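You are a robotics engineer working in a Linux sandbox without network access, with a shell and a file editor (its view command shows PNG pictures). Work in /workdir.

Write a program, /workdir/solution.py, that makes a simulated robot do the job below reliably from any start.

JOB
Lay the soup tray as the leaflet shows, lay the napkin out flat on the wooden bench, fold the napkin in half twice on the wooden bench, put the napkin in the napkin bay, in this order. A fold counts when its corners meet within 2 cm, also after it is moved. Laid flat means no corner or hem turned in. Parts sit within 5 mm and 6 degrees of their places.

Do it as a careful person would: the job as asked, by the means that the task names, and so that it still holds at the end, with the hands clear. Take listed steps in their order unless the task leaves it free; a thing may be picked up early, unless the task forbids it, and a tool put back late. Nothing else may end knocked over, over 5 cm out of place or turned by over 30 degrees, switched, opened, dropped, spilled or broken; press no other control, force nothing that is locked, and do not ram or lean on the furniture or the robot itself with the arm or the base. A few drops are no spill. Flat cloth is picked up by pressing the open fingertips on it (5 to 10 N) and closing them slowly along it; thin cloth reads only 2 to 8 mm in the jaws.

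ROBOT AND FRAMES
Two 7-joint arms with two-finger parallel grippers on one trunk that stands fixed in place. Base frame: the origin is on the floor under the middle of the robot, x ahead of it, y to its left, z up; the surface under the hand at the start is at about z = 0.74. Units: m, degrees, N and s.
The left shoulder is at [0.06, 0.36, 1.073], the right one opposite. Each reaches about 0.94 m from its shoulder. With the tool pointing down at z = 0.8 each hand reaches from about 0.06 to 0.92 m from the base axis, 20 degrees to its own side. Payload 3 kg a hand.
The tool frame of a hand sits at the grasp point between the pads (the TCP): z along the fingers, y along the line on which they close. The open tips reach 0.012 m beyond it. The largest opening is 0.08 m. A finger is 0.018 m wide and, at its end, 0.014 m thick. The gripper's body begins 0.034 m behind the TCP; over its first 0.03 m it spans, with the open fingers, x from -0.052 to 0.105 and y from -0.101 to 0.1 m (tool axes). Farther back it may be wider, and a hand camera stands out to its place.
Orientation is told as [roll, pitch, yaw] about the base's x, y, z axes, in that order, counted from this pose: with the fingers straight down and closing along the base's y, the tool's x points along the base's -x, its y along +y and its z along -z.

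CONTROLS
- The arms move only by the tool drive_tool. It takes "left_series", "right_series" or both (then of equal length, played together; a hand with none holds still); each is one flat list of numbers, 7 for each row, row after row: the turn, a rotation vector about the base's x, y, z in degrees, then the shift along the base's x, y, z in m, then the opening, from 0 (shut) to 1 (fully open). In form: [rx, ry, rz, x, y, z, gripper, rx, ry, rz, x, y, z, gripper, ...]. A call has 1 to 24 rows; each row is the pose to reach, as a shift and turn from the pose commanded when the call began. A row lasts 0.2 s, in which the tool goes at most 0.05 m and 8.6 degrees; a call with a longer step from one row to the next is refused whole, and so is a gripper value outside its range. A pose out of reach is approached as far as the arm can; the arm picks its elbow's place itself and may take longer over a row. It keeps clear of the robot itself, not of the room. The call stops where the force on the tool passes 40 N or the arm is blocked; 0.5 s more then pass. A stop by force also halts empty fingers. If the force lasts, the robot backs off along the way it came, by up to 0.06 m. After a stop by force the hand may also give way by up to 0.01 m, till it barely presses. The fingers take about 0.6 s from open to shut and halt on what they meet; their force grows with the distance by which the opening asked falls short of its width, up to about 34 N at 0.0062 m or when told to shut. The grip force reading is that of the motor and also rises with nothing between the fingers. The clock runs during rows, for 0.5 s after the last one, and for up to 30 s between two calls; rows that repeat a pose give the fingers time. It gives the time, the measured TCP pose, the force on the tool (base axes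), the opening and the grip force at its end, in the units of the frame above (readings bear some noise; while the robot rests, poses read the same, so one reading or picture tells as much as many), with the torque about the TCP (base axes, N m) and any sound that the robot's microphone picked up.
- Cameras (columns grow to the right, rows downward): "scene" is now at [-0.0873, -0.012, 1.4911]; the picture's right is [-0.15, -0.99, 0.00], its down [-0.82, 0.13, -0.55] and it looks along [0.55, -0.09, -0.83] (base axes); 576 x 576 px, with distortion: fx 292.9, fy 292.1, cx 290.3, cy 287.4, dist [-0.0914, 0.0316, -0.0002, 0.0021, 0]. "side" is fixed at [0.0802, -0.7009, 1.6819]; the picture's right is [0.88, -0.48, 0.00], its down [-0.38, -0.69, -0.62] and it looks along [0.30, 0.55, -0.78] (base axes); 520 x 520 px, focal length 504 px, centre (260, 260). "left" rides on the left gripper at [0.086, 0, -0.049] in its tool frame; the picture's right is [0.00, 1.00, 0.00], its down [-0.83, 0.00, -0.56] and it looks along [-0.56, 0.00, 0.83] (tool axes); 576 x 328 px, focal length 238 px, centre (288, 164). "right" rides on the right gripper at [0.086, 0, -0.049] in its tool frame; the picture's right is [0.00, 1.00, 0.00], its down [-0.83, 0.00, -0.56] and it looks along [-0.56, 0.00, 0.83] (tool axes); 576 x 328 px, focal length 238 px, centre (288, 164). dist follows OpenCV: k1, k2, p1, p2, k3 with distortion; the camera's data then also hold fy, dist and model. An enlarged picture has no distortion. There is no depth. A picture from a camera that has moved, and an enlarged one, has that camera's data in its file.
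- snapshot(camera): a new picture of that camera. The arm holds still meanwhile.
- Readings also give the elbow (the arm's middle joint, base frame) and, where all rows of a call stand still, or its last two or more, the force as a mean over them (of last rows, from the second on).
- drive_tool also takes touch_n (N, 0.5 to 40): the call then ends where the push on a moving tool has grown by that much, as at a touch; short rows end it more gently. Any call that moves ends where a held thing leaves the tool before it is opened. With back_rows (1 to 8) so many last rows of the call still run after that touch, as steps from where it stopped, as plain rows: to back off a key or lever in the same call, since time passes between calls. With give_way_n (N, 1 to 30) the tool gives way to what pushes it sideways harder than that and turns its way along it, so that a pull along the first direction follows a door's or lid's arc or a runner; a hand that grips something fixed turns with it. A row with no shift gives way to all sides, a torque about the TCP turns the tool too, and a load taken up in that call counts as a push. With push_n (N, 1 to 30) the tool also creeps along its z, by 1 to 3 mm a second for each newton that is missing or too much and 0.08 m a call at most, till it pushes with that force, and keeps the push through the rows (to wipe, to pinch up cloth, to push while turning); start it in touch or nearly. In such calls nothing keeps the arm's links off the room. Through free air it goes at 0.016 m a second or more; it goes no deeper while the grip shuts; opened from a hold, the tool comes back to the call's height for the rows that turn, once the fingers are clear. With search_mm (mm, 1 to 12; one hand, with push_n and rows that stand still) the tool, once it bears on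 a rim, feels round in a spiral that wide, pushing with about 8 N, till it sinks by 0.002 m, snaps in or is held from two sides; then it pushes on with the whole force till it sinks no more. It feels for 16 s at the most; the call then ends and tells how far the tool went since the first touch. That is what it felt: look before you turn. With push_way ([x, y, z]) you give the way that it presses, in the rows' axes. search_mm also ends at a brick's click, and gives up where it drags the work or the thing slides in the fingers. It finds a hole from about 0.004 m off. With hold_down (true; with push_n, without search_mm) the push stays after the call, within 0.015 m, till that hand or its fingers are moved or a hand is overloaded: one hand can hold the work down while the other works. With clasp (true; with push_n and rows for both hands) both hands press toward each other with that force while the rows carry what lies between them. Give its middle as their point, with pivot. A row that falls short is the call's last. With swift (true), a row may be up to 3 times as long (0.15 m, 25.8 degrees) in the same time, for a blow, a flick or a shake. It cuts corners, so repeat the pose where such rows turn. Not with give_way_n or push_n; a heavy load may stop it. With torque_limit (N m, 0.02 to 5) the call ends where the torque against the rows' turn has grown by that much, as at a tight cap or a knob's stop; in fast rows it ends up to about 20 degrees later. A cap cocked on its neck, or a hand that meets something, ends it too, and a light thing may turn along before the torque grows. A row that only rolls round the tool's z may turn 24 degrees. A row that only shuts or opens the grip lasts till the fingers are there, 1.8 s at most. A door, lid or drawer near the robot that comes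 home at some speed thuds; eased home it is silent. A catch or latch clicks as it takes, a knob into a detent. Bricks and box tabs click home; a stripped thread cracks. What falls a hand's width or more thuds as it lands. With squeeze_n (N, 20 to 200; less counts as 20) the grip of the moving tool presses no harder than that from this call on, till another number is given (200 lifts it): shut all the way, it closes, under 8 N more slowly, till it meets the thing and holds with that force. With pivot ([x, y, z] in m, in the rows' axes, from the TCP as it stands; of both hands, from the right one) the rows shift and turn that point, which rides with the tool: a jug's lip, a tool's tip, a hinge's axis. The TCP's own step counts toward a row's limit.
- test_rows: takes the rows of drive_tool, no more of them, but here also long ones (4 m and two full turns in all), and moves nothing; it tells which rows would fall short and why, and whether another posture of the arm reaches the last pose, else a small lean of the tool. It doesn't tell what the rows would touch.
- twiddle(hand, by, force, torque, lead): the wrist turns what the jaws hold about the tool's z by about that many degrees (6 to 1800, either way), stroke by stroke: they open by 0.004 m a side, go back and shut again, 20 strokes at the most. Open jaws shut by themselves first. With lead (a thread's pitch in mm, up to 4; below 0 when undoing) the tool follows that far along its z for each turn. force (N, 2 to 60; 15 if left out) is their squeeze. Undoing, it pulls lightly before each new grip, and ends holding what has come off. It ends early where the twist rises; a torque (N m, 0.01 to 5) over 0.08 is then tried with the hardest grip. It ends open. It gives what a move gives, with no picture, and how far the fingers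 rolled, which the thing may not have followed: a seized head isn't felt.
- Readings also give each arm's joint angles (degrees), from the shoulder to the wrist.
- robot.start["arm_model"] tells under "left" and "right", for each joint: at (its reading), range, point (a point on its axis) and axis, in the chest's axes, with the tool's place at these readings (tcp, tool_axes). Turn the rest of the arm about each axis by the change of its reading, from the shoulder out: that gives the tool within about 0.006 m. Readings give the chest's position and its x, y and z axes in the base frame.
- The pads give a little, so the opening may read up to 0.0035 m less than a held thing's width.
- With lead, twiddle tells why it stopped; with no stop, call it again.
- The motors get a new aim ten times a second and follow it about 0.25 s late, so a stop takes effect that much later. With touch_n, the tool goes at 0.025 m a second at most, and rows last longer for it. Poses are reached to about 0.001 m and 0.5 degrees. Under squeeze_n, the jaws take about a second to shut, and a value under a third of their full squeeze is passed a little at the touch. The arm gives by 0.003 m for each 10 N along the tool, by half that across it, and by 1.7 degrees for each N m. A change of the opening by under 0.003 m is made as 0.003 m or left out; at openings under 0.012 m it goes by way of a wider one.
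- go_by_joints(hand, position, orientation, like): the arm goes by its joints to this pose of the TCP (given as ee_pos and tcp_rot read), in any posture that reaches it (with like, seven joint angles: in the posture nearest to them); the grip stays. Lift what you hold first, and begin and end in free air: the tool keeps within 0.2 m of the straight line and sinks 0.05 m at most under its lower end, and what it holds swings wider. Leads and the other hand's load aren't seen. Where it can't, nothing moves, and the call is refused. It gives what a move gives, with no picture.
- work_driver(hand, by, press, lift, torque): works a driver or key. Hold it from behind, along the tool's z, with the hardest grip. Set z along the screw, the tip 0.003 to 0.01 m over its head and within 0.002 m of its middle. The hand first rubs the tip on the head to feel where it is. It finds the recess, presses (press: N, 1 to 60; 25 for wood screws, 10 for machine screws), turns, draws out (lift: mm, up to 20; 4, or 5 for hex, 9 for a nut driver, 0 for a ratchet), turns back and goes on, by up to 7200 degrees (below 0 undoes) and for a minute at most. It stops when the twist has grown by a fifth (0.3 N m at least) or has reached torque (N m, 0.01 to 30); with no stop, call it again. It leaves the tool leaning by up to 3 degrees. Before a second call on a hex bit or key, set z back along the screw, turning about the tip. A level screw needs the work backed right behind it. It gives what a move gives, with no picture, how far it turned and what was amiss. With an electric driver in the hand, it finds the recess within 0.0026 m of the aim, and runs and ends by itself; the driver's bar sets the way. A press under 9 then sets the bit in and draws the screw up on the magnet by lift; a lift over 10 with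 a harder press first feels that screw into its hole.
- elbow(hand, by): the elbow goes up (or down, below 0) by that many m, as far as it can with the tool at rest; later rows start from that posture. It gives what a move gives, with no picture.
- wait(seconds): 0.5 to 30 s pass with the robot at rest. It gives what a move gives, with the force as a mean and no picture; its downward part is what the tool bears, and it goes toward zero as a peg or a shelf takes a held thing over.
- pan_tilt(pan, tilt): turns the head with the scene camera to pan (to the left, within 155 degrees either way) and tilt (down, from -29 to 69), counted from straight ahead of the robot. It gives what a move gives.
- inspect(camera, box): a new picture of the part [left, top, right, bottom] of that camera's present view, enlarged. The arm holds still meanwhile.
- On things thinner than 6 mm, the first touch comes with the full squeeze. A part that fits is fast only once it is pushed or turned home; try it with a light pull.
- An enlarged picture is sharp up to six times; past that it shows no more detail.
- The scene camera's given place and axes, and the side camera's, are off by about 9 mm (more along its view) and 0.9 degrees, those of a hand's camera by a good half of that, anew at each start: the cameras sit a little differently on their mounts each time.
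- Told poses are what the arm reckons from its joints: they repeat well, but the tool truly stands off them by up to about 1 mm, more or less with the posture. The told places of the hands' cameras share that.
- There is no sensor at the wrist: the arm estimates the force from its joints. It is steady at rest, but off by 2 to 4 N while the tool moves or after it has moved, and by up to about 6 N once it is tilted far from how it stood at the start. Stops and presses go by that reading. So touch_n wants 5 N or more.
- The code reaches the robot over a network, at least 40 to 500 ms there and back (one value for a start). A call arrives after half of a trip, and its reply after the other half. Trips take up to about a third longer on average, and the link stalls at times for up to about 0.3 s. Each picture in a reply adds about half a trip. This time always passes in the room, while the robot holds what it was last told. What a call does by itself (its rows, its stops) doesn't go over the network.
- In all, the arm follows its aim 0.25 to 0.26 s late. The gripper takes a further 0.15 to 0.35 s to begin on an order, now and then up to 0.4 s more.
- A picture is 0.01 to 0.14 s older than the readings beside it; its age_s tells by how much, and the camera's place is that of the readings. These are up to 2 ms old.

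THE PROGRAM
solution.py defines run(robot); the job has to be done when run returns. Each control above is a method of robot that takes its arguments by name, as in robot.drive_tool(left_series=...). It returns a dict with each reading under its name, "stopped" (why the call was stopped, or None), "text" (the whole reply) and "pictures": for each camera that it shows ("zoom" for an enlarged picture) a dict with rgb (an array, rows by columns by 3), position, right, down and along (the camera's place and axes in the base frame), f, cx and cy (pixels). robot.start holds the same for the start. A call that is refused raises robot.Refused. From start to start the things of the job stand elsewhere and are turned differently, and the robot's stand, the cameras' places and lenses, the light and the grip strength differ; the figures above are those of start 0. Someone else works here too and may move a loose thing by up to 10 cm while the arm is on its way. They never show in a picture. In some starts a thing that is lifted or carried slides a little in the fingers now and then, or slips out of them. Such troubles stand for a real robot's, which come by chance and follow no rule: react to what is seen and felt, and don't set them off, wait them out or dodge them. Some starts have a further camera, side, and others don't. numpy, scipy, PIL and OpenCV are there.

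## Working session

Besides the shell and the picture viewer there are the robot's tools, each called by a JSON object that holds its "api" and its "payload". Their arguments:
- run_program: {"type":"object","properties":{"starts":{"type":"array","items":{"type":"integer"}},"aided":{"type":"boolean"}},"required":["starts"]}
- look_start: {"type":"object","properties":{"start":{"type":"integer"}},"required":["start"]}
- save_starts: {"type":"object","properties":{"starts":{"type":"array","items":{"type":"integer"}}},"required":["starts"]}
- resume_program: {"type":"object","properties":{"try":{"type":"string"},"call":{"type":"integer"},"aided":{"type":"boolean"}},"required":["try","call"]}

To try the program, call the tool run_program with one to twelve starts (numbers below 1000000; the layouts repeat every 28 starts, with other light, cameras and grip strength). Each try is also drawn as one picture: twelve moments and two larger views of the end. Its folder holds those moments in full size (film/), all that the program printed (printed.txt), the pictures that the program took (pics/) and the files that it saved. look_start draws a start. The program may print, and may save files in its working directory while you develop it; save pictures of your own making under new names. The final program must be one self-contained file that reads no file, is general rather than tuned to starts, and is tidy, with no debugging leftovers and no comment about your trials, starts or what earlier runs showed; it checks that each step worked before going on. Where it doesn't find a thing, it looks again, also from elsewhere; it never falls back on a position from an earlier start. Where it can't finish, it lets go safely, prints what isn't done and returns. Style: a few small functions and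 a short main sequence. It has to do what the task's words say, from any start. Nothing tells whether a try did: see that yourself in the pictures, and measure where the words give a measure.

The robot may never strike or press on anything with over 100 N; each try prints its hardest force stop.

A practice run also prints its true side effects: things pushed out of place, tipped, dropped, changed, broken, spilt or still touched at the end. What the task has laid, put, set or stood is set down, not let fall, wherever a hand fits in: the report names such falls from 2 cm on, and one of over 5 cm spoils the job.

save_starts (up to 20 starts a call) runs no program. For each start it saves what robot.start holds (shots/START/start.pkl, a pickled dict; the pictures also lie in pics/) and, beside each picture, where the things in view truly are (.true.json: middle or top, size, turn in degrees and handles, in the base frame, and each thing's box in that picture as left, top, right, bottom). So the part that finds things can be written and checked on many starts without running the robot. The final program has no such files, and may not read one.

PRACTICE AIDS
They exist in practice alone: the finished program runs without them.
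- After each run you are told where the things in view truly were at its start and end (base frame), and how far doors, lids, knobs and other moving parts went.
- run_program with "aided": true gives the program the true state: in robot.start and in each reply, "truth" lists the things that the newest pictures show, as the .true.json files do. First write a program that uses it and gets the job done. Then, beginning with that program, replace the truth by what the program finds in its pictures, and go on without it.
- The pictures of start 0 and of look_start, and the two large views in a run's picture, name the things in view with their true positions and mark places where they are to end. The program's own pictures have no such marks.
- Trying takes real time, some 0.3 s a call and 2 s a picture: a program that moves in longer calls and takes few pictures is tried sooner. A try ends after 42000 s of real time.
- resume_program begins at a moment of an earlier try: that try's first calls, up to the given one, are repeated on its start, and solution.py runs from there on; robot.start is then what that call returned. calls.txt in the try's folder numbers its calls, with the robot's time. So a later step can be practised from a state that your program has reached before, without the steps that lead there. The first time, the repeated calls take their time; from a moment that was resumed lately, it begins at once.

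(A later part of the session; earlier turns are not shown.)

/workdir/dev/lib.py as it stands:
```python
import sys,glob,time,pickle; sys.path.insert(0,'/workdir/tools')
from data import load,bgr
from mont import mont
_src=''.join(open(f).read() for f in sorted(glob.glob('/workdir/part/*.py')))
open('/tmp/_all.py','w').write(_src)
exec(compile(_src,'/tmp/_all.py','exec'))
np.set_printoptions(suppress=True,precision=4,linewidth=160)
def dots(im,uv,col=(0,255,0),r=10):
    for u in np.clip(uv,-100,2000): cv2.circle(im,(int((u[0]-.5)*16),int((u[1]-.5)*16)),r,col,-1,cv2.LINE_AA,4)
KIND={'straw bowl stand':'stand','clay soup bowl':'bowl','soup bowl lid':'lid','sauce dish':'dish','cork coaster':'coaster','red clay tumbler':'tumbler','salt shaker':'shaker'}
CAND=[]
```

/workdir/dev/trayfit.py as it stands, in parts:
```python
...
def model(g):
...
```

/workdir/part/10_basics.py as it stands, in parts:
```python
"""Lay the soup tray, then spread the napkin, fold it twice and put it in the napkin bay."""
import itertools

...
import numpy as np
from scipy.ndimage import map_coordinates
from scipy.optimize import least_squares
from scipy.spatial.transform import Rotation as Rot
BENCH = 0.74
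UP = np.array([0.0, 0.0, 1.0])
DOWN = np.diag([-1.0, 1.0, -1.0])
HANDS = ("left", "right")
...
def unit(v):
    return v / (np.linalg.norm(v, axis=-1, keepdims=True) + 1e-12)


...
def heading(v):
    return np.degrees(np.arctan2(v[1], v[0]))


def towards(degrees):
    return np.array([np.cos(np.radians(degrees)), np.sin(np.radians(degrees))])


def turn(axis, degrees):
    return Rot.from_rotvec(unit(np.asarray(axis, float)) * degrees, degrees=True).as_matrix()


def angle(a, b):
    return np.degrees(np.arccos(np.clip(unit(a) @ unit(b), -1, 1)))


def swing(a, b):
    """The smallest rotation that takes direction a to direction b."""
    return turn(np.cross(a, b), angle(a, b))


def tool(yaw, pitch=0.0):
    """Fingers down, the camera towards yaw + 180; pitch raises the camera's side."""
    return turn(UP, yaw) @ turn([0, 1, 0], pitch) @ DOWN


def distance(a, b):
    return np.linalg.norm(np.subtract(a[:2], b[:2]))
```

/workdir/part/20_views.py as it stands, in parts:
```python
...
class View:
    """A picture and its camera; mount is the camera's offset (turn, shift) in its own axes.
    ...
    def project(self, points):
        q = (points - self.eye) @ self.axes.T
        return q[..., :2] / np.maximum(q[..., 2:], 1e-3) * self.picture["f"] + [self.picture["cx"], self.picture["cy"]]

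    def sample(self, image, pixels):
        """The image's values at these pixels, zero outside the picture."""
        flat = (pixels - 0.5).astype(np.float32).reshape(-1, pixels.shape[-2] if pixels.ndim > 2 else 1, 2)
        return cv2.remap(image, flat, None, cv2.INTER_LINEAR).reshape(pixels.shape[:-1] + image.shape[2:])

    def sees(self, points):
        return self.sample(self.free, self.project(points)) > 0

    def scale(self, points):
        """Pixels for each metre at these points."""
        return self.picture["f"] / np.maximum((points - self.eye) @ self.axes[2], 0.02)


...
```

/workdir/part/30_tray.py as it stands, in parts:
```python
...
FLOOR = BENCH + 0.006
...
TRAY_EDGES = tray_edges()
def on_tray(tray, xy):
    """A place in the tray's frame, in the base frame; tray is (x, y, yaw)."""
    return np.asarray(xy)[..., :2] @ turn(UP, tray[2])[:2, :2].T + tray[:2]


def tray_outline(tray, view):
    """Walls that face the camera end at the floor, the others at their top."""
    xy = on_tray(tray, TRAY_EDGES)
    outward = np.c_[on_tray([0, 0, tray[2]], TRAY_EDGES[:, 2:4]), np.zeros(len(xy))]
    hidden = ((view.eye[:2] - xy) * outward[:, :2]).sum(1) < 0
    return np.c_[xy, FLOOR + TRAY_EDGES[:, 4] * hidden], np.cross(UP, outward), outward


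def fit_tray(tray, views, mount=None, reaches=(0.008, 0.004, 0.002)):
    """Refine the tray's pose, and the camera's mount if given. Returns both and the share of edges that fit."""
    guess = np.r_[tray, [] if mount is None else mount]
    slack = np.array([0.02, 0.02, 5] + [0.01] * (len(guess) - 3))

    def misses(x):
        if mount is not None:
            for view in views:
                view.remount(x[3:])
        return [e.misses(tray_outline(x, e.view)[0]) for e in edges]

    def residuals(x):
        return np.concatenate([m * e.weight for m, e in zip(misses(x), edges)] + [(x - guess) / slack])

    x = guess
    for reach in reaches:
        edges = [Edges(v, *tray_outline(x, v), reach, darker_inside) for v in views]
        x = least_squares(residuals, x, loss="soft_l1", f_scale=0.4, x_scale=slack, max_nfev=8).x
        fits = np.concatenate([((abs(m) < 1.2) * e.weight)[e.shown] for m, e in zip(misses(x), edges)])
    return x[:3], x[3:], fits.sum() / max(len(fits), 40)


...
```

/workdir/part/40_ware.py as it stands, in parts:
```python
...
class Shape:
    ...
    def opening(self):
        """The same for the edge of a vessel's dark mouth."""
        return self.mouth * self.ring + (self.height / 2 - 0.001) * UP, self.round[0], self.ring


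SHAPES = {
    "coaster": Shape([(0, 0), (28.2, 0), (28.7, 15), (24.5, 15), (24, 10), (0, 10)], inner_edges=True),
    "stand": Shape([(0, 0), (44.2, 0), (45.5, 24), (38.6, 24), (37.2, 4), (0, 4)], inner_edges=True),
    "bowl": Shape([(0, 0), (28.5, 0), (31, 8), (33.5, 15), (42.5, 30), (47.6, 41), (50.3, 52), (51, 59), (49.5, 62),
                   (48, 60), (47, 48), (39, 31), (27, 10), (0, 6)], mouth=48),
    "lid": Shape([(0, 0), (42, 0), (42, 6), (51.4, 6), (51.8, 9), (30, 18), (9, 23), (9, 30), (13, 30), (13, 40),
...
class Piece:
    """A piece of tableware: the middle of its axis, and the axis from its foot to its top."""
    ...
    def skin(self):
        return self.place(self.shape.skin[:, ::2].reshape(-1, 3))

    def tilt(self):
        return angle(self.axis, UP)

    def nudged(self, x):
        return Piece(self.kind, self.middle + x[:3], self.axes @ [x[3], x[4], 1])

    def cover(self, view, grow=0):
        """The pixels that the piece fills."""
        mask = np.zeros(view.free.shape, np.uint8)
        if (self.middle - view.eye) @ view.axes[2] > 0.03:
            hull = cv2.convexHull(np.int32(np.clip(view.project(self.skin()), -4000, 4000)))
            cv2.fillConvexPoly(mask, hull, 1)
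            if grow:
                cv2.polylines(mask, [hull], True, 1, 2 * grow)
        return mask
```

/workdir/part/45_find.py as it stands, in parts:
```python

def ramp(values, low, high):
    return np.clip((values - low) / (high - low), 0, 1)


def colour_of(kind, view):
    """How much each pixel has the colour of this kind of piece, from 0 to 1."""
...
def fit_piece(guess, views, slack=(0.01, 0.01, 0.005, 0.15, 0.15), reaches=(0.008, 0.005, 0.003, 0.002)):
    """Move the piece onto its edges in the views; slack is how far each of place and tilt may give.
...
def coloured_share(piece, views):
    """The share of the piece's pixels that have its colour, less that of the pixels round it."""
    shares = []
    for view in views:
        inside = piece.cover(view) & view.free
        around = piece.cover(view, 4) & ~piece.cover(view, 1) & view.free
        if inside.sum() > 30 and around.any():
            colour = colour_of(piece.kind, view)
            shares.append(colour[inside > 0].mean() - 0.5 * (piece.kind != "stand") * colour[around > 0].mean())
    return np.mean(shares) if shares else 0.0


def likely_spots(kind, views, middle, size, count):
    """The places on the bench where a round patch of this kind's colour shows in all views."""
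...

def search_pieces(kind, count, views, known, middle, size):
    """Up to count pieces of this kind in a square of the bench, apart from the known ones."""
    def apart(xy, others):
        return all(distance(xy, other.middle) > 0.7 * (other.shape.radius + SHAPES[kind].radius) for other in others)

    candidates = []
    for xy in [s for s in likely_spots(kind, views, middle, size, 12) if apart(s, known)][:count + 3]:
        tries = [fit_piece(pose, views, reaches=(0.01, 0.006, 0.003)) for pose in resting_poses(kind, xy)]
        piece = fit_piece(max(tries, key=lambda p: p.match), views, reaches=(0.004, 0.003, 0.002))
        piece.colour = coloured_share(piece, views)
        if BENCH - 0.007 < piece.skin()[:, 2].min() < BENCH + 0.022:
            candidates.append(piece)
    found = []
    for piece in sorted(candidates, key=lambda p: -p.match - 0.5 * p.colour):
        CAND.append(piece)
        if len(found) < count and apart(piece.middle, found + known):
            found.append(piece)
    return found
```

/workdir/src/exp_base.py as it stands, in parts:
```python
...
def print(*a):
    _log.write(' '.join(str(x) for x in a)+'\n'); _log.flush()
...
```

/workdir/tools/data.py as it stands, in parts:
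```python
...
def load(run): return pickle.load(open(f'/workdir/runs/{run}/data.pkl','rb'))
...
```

View /workdir/view/a.png

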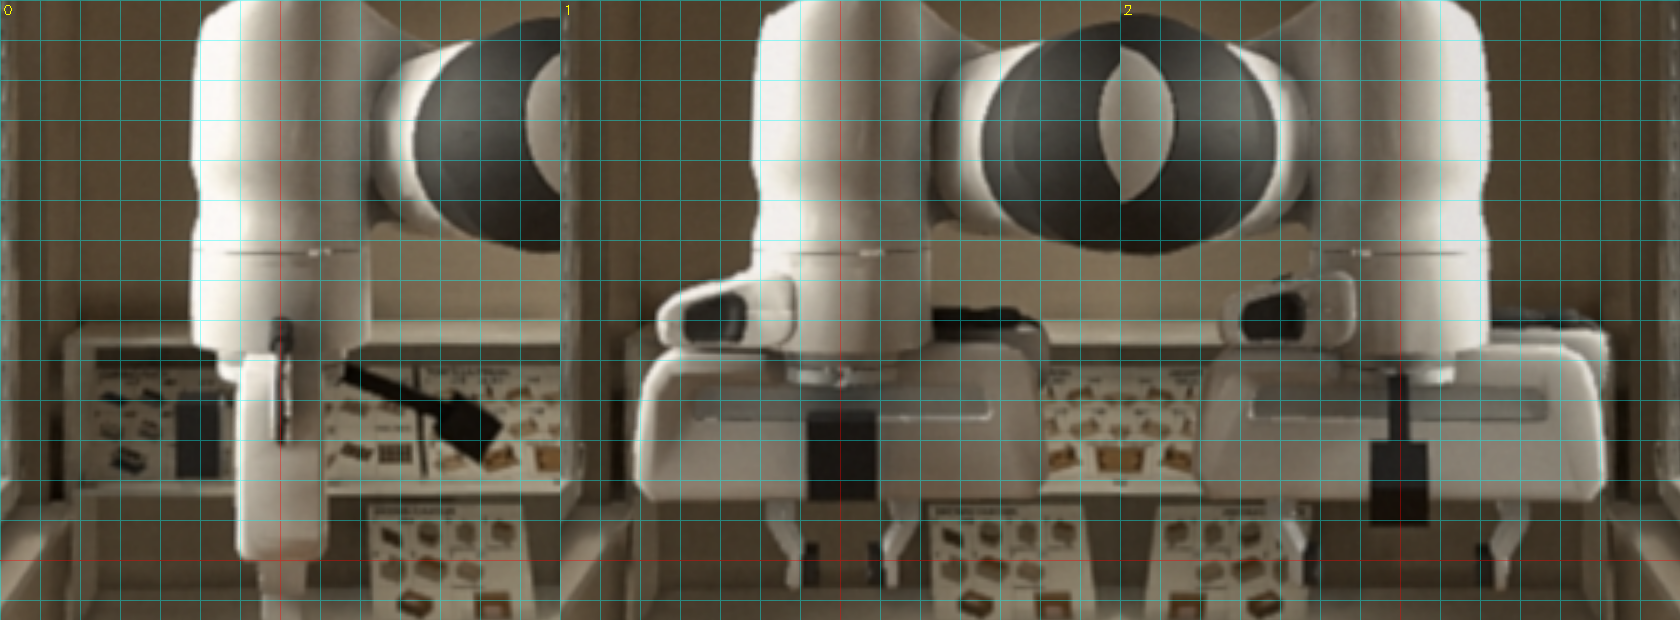

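```bash
cd /workdir
cat > part/25_arms.py <<'E'


# ---------------------------------------------------------------- the arms

SHOULDER = {"left": np.array([0.06, 0.36, 1.073]), "right": np.array([0.06, -0.36, 1.073])}
LENS, SIGHT = np.array([0.086, 0.0, -0.049]), unit(np.array([-0.56, 0.0, 0.83]))
FULLY_OPEN = 0.08


def box(low, high, pitch=0.012):
    return np.array(list(itertools.product(*(np.linspace(a, b, int((b - a) / pitch) + 2) for a, b in zip(low, high)))))


BODY = np.vstack([box((-0.021, -0.102, -0.036), (0.021, 0.102, -0.035)), box((-0.02, -0.1, -0.105), (0.02, 0.1, -0.06), 0.04),
                  box((-0.053, -0.017, -0.08), (-0.03, 0.017, -0.035), 0.02), box((0.07, -0.016, -0.07), (0.104, 0.016, -0.042), 0.02),
                  box((-0.045, -0.045, -0.15), (0.045, 0.045, -0.11), 0.05), box((-0.08, -0.08, -0.24), (0.08, 0.08, -0.17), 0.08)])
FINGER = np.vstack([box((-0.009, 0, -0.008), (0.009, 0.014, 0.012), 0.007), box((-0.01, 0.008, -0.035), (0.01, 0.026, -0.024), 0.01)])


def fingers(opening):
    return [(FINGER + [0, opening / 2, 0]) * [1, side, 1] for side in (-1, 1)]


def yaw_and_lean(hand, position, rotation):
    """The tool's yaw, taken within the range of the arm's last joint, that range's middle, and the tool's lean."""
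    lean = swing(-UP, rotation[:, 2])
    middle = heading(position - 0.2 * rotation[:, 2] - SHOULDER[hand]) + (45 if hand == "right" else -45)
    yaw = middle + (heading(-(lean.T @ rotation)[:, 0]) - middle + 180) % 360 - 180
    return yaw, middle, Rot.from_matrix(lean).as_rotvec()


def strain(hand, position, rotation):
    """How near a pose lies to the arm's limits: 0 is easy, from 1 on it is out of reach."""
    wrist = position - 0.207 * rotation[:, 2] - SHOULDER[hand]
    along = wrist @ rotation[:, 2]
    stretch = np.hypot(along, np.linalg.norm(wrist - along * rotation[:, 2]) - 0.088)
    yaw, middle, _ = yaw_and_lean(hand, position, rotation)
    return max(0, (0.29 - stretch) / 0.06, (stretch - 0.64) / 0.065, (abs(yaw - middle) - 100) / 45)


def between(hand, start, end, shares):
    """Poses on the way from start to end, turning the way round that the last joint allows."""
    (yaw0, _, lean0), (yaw1, _, lean1) = yaw_and_lean(hand, *start[:2]), yaw_and_lean(hand, *end[:2])
    return [(start[0] + s * (end[0] - start[0]),
             Rot.from_rotvec(lean0 + s * (lean1 - lean0)).as_matrix() @ tool(yaw0 + s * (yaw1 - yaw0))) for s in shares]


def viewpoint(target, span, yaw, slant):
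    """The tool's pose from which its camera looks at target, slant degrees off straight down."""
    rotation = tool(yaw, 34 - slant)
    return target - rotation @ (span * SIGHT + LENS), rotation


class Arms:
    """The robot, its latest readings and what has been learnt of its hand cameras."""

    def __init__(self, robot):
        self.robot, self.state = robot, dict(robot.start)
        self.opening = {hand: FULLY_OPEN for hand in HANDS}
        self.mount = {hand: np.zeros(6) for hand in HANDS}
        self.wood = {hand: np.array([0.22, 0.35]) for hand in HANDS}

    def pose(self, hand):
        rotation = Rot.from_euler("xyz", self.state[hand + "_tcp_rot"], degrees=True).as_matrix() @ DOWN
        return np.array(self.state[hand + "_ee_pos"]), rotation

    def width(self, hand):
        return self.state[hand + "_gripper_width"]

    def path(self, goals, step, rows):
        """Rows of (position, rotation, opening) for each hand; None in a goal keeps what was before."""
        now = {hand: (*self.pose(hand), self.opening[hand]) for hand in goals[0]}
        path = {hand: [] for hand in now}
        for goal in goals:
            ends = {hand: tuple(a if b is None else b for a, b in itertools.zip_longest(now[hand], goal[hand])) for hand in now}
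            count = rows
            for hand in now:
                sweep = [Rot.from_matrix(r) for _, r in between(hand, now[hand], ends[hand], np.linspace(0, 1, 7))]
                degrees = 6 * max(np.degrees((a.inv() * b).magnitude()) for a, b in zip(sweep, sweep[1:]))
                count = max(count, int(degrees / 8) + 1, int(np.linalg.norm(ends[hand][0] - now[hand][0]) / step) + 1)
            shares = np.arange(1, count + 1) / count
            for hand in now:
                openings = now[hand][2] + shares * (ends[hand][2] - now[hand][2])
                path[hand] += [(*p, o) for p, o in zip(between(hand, now[hand], ends[hand], shares), openings)]
            now = ends
        return path

    def go(self, *goals, step=0.045, rows=1, hold=0, **options):
        """Drive through the goals, each {hand: (position, rotation, opening)}. Returns why it stopped, or None."""
        path = {hand: way + way[-1:] * hold for hand, way in self.path(goals, step, rows).items()}
        origin = {hand: self.pose(hand) for hand in path}
        for first in range(0, len(next(iter(path.values()))), 24):
            series = {}
            for hand, way in path.items():
                part, (position, rotation) = way[first:first + 24], origin[hand]
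                series[hand + "_series"] = [float(v) for p, r, opening in part for v in (
                    *Rot.from_matrix(r @ rotation.T).as_rotvec(degrees=True), *(p - position), np.clip(opening / FULLY_OPEN, 0, 1))]
                origin[hand], self.opening[hand] = part[-1][:2], part[-1][2]
            self.state.update(self.robot.drive_tool(**series, **options))
            note_move(self, path, origin, options)  # DEV
            if self.state["stopped"]:
                return self.state["stopped"]
            if "push_n" not in options and not all(self.is_at(hand, *origin[hand]) for hand in path):
                return "fell short"
        return None

    def is_at(self, hand, position, rotation):
        here, turned = self.pose(hand)
        return np.linalg.norm(here - position) < 0.008 and Rot.from_matrix(turned @ rotation.T).magnitude() < 0.06

    def repose(self, hand, position, rotation):
        """Go by the joints, through free air, into the arm's natural posture for this pose."""
        yaw, middle, _ = yaw_and_lean(hand, position, rotation)
        side = 1 if hand == "right" else -1
        like = [side * (middle - side * 45), 10, 0, 125, 0, 45, side * (middle - yaw) - 45]
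        try:
            self.state.update(self.robot.go_by_joints(
                hand=hand, position=position.tolist(), like=[float(joint) for joint in like],
                orientation=Rot.from_matrix(rotation @ DOWN).as_euler("xyz", degrees=True).tolist()))
            note("repose", hand, position, self.state[hand + "_joint angles"])  # DEV
        except self.robot.Refused:
            note("repose refused", hand, position)  # DEV
            return False
        return self.is_at(hand, position, rotation)

    def look(self, hand):
        """A picture by this hand's camera, with its own fingers masked out."""
        reply = self.robot.snapshot(camera=hand)
        view = View(reply["pictures"][hand], self.mount[hand], self.wood[hand])
        position, rotation = self.pose(hand)
        for finger in fingers(self.width(hand)):
            view.free &= ~view.cover(finger @ rotation.T + position, 7)
        note_view(self, hand, reply, view)  # DEV
        return view
E
python - <<'E'
s=open('part/20_views.py').read()
s=s.replace('''    def scale(self, points):''','''    def cover(self, points, grow=0):
        """The pixels within the points' hull, grown by so many pixels."""
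        mask = np.zeros_like(self.free)
        points = points[(points - self.eye) @ self.axes[2] > 0.015]
        if len(points):
            hull = cv2.convexHull(np.int32(np.clip(self.project(points), -4000, 4000)))
            cv2.fillConvexPoly(mask, hull, 1)
            if grow:
                cv2.polylines(mask, [hull], True, 1, 2 * grow)
        return mask

    def without(self, pieces):
        """The same view with these pieces masked out."""
        view = copy.copy(self)
        for piece in pieces:
            view.free = view.free & ~self.cover(piece.skin(), 2)
        return view

    def scale(self, points):''')
open('part/20_views.py','w').write(s)
s=open('part/10_basics.py').read()
s=s.replace("import itertools","import copy\nimport itertools").replace("from scipy.ndimage import map_coordinates\n","")
s+='''

def ramp(values, low, high):
    return np.clip((values - low) / (high - low), 0, 1)
'''
open('part/10_basics.py','w').write(s)
s=open('part/40_ware.py').read()
s=s[:s.index("\n    def cover(")]
s=s.replace('''    def nudged(self, x):''','''    def lowest(self):
        return self.skin()[:, 2].min()

    def moved(self, position, rotation):
        """The piece as given in a frame with this pose, in the frame outside it."""
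        return Piece(self.kind, rotation @ self.middle + position, rotation @ self.axis)

    def within(self, position, rotation):
        return Piece(self.kind, (self.middle - position) @ rotation, self.axis @ rotation)

    def nudged(self, x):''')
open('part/40_ware.py','w').write(s)
s=open('part/10_basics.py').read()
s=s.replace('''    return turn(np.cross(a, b), angle(a, b))''','''    axis = np.cross(a, b)
    return turn(axis if np.linalg.norm(axis) > 1e-9 else np.cross(a, [0.6, 0.8, 0.01]), angle(a, b))''')
open('part/10_basics.py','w').write(s)
s=open('part/30_tray.py').read()
s=s.replace('''def tray_outline(tray, view):
    """Walls that face the camera end at the floor, the others at their top."""
    xy = on_tray(tray, TRAY_EDGES)
    outward = np.c_[on_tray([0, 0, tray[2]], TRAY_EDGES[:, 2:4]), np.zeros(len(xy))]
    hidden = ((view.eye[:2] - xy) * outward[:, :2]).sum(1) < 0
    return np.c_[xy, FLOOR + TRAY_EDGES[:, 4] * hidden], np.cross(UP, outward), outward
''','''def tray_outline(tray, view, model):
    """Walls that face the camera end at the floor, the others at their top."""
    xy = on_tray(tray, model)
    outward = np.c_[on_tray([0, 0, tray[2]], model[:, 2:4]), np.zeros(len(xy))]
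    hidden = ((view.eye[:2] - xy) * outward[:, :2]).sum(1) < 0
    return np.c_[xy, FLOOR + model[:, 4] * hidden], np.cross(UP, outward), outward
''').replace("mount=None, reaches=(0.008, 0.004, 0.002)):","mount=None, reaches=(0.008, 0.004, 0.002), model=TRAY_EDGES, slack=(0.02, 0.02, 5)):").replace("slack = np.array([0.02, 0.02, 5] + [0.01] * (len(guess) - 3))","slack = np.r_[slack, [0.01] * (len(guess) - 3)]").replace("tray_outline(x, e.view)","tray_outline(x, e.view, model)").replace("tray_outline(x, v)","tray_outline(x, v, model)").replace("((abs(m) < 1.2) * e.weight)","((abs(m) < 1.5) * e.weight)")
s+='''

def wood_tint(view, tray):
    """By how much the bench round the tray differs from the tint that the view takes for wood."""
    around = box((-0.3, -0.3, 0), (0.3, 0.3, 0), 0.01)
    around = around[np.abs(around[:, :2]).max(1) > 0.18]
    points = np.c_[on_tray(tray, around), np.full(len(around), BENCH)]
    pixels = view.project(points[view.sees(points)])
    return np.median(view.sample(view.tint, pixels)[view.sample(view.light, pixels) > -0.6], axis=0)


def leaflet_points(poses, across, up):
    """Points of the leaflet's sloping face, across from its middle and up from its foot, for rows of x, y, yaw."""
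    ahead = towards(poses[:, 2]).T[:, None]
    xy = poses[:, None, :2] + 0.484 * up[:, None] * ahead + across[:, None] * ahead[..., ::-1] * [-1, 1]
    return np.dstack([xy, np.broadcast_to(BENCH + 0.875 * up, xy.shape[:2])])


def search_leaflet(views):
    """The middle of the leaflet's foot and the way it leans, where its rim parts paper from other things best."""
    s = np.linspace(0.04, 0.96, 12)
    rims = [(np.r_[0.42 * s - 0.21, np.repeat([-0.21 - d, 0.21 + d], 12)], np.r_[np.full(12, -d), 0.3 * s, 0.3 * s])
            for d in (-0.007, 0.007)]
    best = np.array([0.7, -0.05, 0.0])
    for spans, pitch in (((0.2, 0.4, 24), (0.01, 0.01, 4)), ((0.01, 0.01, 4), (0.002, 0.002, 1))):
        poses = best + np.array(list(itertools.product(*(np.arange(-a, a + b / 2, b) for a, b in zip(spans, pitch)))))
        scores = np.zeros(len(poses))
        for view in views:
            colours = np.dstack([view.tint.sum(2), view.light, view.free]).astype(np.float32)
            for chunk in np.array_split(np.arange(len(poses)), len(poses) // 8000 + 1):
                inner, outer = (view.sample(colours, view.project(leaflet_points(poses[chunk], *rim))) for rim in rims)
                paler = ramp(outer[..., 0] - inner[..., 0], 0, 0.15) * ramp(inner[..., 1], -1.6, -1.2)
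                scores[chunk] += (paler * ramp(outer[..., 0], 0.6, 0.4) * inner[..., 2] * outer[..., 2]).sum(1)
        best = poses[scores.argmax()]
    return best
'''
open('part/30_tray.py','w').write(s)
s=open('part/45_find.py').read()
s=s.replace('''def ramp(values, low, high):
    return np.clip((values - low) / (high - low), 0, 1)


''','')
s=s.replace('''        inside = piece.cover(view) & view.free
        around = piece.cover(view, 4) & ~piece.cover(view, 1) & view.free''','''        inside = view.cover(piece.skin()) & view.free
        around = view.cover(piece.skin(), 4) & ~view.cover(piece.skin(), 1) & view.free''')
a=s.index('def search_pieces')
s=s[:a]+'''def best_fit(poses, views):
    """The best of these poses once fitted, and shaken to get out of a near miss."""
    def best(guesses):
        fits = [fit_piece(guess, views, reaches=(0.008, 0.005, 0.003, 0.002)) for guess in guesses]
        return max(fits, key=lambda piece: piece.match - (piece.lowest() < BENCH - 0.007))

    first = best(poses)
    shakes = [[0, 0, 0, *0.35 * towards(a)] for a in range(0, 360, 90)] + [[*d * first.axis, 0, 0] for d in (-0.009, 0, 0.009)]
    piece = best([first.nudged(np.array(x)) for x in shakes] + [Piece(first.kind, first.middle, -first.axis)] * int(first.tilt() > 45))
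    piece.colour = coloured_share(piece, views)
    return piece


def convincing(piece):
    return piece.match > 0.42 and piece.colour > (0.12 if piece.kind == "shaker" else 0.5) and piece.lowest() > BENCH - 0.007


def search_pieces(kind, count, views, known, middle, size):
    """Up to count pieces of this kind in a square of the bench, apart from the known ones."""
    def apart(xy, others):
        return all(distance(xy, other.middle) > 0.7 * (other.shape.radius + SHAPES[kind].radius) for other in others)

    views = [view.without(known) for view in views]
    spots = [xy for xy in likely_spots(kind, views, middle, size, 12) if apart(xy, known)][:count + 2]
    found = []
    for piece in sorted((best_fit(resting_poses(kind, xy), views) for xy in spots), key=lambda p: -p.match - 0.5 * p.colour):
        CAND.append(piece)  # DEV
        if len(found) < count and convincing(piece) and piece.lowest() < BENCH + 0.025 and apart(piece.middle, found + known):
            found.append(piece)
    return found
'''
open('part/45_find.py','w').write(s)
E
cat > dev/t3.py <<'E'
from lib import *
M=pickle.load(open('dev/mounts.pkl','rb'))
def mk(c,m,wood):
    v=View(c,m,wood); p,R=c['tcp']
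    for f in fingers(.08): v.free&=~v.cover(f@R.T+p,7)
    return v
for s in map(int,sys.argv[1:]):
    d=load('036_start%d'%s); T=[]
    for c in d:
        for t in c['truth']:
            if t['name'] in KIND and t not in T: T.append(t)
    wood=wood_tint(View(d[0],M[s][0],(0,0)),M[s][2]); t0=time.time()
    L=search_leaflet([mk(d[i],M[s][0],wood) for i in (0,2,3,4,8)]); t=[t for c in d for t in c['truth'] if 'leaflet' in t['name']][0]
    print(s,'leaflet',L-np.r_[t['centre'][:2]-.0965*towards(t['yaw']+90),t['yaw']+90],time.time()-t0)
    V=[mk(d[i],M[s][0],wood) for i in (4,6,8)]
    known=[]; t0=time.time()
    for kind in ('lid','bowl','tumbler','stand','coaster','shaker','dish'):
        CAND.clear(); f=search_pieces(kind,3 if kind=='dish' else 1,V,known,(0.5,-0.48),0.66); known+=f
        for p in f:
            t=min((t for t in T if KIND[t['name']]==kind),key=lambda t:distance(t['centre'],p.middle))
            if kind in('dish','shaker'): print('  ',kind.ljust(8),((p.middle-t['centre'])*1000).round(1),round(p.tilt()),t['tilt'],'m %.2f c %.2f'%(p.match,p.colour),'  next',[(round(float(q.match),2),round(float(q.colour),2)) for q in CAND if all(distance(q.middle,g.middle)>.03 for g in f)][:1])
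    print(len(known),time.time()-t0)
E
python dev/t3.py 0 1 5 12 13 26
```

```text
0 leaflet [-0.0036 -0.0814  0.    ] 2.531251907348633
   shaker   [ 1.9 -0.8 -1.1] 1 0 m 0.81 c 0.25   next [(0.41, 0.25)]
   dish     [ 0.2 -1.3 -0.7] 2 0 m 0.83 c 0.83   next [(0.58, 0.57)]
   dish     [ 0.6 -1.4 -0.6] 3 0 m 0.78 c 0.84   next [(0.58, 0.57)]
   dish     [ 1.3 -0.9 -0.8] 21 19 m 0.68 c 0.82   next [(0.58, 0.57)]
9 17.684947967529297
1 leaflet [-0.0035 -0.081   0.    ] 2.1343326568603516
   shaker   [-0.3  0.1 -1.6] 0 0 m 0.69 c 0.29   next [(0.33, -0.13)]
   dish     [-0.6  0.  -0.9] 3 0 m 0.73 c 0.83   next [(0.65, 0.62)]
   dish     [-0.6  0.2 -1. ] 3 0 m 0.70 c 0.81   next [(0.65, 0.62)]
   dish     [-1.9  0.2 -0.8] 7 0 m 0.69 c 0.80   next [(0.65, 0.62)]
8 15.599023342132568
5 leaflet [-0.0015 -0.2887  1.    ] 2.6169965267181396
   shaker   [ 0.9  1.1 -0.2] 0 0 m 0.76 c 0.32   next [(0.54, 0.34)]
   dish     [0.2 1.3 0.6] 4 0 m 0.77 c 0.86   next [(0.65, 0.45)]
   dish     [0.7 1.3 1.4] 23 22 m 0.77 c 0.83   next [(0.65, 0.45)]
   dish     [ 0.2  0.3 -0.2] 66 66 m 0.80 c 0.76   next [(0.65, 0.45)]
9 18.656319856643677
12 leaflet [ 0.0113 -0.0819  1.    ] 2.684380531311035
   shaker   [ 2.  -1.   0.3] 91 91 m 0.73 c 0.67   next []
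   dish     [ 0.6 -1.4  0.5] 1 0 m 0.83 c 0.85   next [(0.63, 0.52)]
   dish     [ 0.2 -1.   0.4] 2 0 m 0.82 c 0.86   next [(0.63, 0.52)]
   dish     [0.3 0.1 0.3] 3 0 m 0.71 c 0.85   next [(0.63, 0.52)]
9 18.526383876800537
13 leaflet [-0.0007  0.0003  1.    ] 2.688626289367676
   shaker   [ 1.7  1.7 -0.5] 96 91 m 0.71 c 0.60   next [(0.3, -0.1)]
   dish     [-0.3  1.6  0.3] 4 0 m 0.82 c 0.84   next [(0.53, 0.62)]
   dish     [-0.1  0.9  0.1] 68 66 m 0.81 c 0.72   next [(0.53, 0.62)]
   dish     [-0.   1.3  0.3] 6 0 m 0.73 c 0.82   next [(0.53, 0.62)]
9 18.81710720062256
26 leaflet [-0.0037 -0.0037  1.    ] 2.653263568878174
   shaker   [ 1.3  1.9 -1.6] 0 0 m 0.66 c 0.29   next [(0.56, 0.33)]
   dish     [ 0.2 -0.3  0.6] 68 66 m 0.84 c 0.79   next [(0.36, 0.46)]
   dish     [-0.2  1.3 -1.4] 2 0 m 0.77 c 0.84   next [(0.36, 0.46)]
   dish     [ 2.3  2.7 -3.3] 14 0 m 0.71 c 0.82   next [(0.36, 0.46)]
9 15.841490268707275
```

```bash
cd /workdir; ls; ls part dev src tools; wc -l part/*.py
```

```text
__pycache__
dev
mk.sh
part
pics
runs
shots
solution.py
src
start0
tools
view
dev:
lib.py
mounts.pkl
prof.py
t1.py
t2.py
t3.py
t4.py
t5.py
t6.py
t7.py
trayfit.py
traymeasure.py
trayx.npy

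part:
10_basics.py
20_views.py
25_arms.py
30_tray.py
40_ware.py
45_find.py

src:
e1.py
e2.py
e3.py
e4.py
e5.py
e6.py
e7.py
e8.py
e_common.py
e_edge.py
e_pin.py
e_two.py
e_view.py
exp_base.py

tools:
data.py
lg.sh
mont.py
truth.py
   62 part/10_basics.py
   98 part/20_views.py
  134 part/25_arms.py
  121 part/30_tray.py
   93 part/40_ware.py
  131 part/45_find.py
  639 total
```

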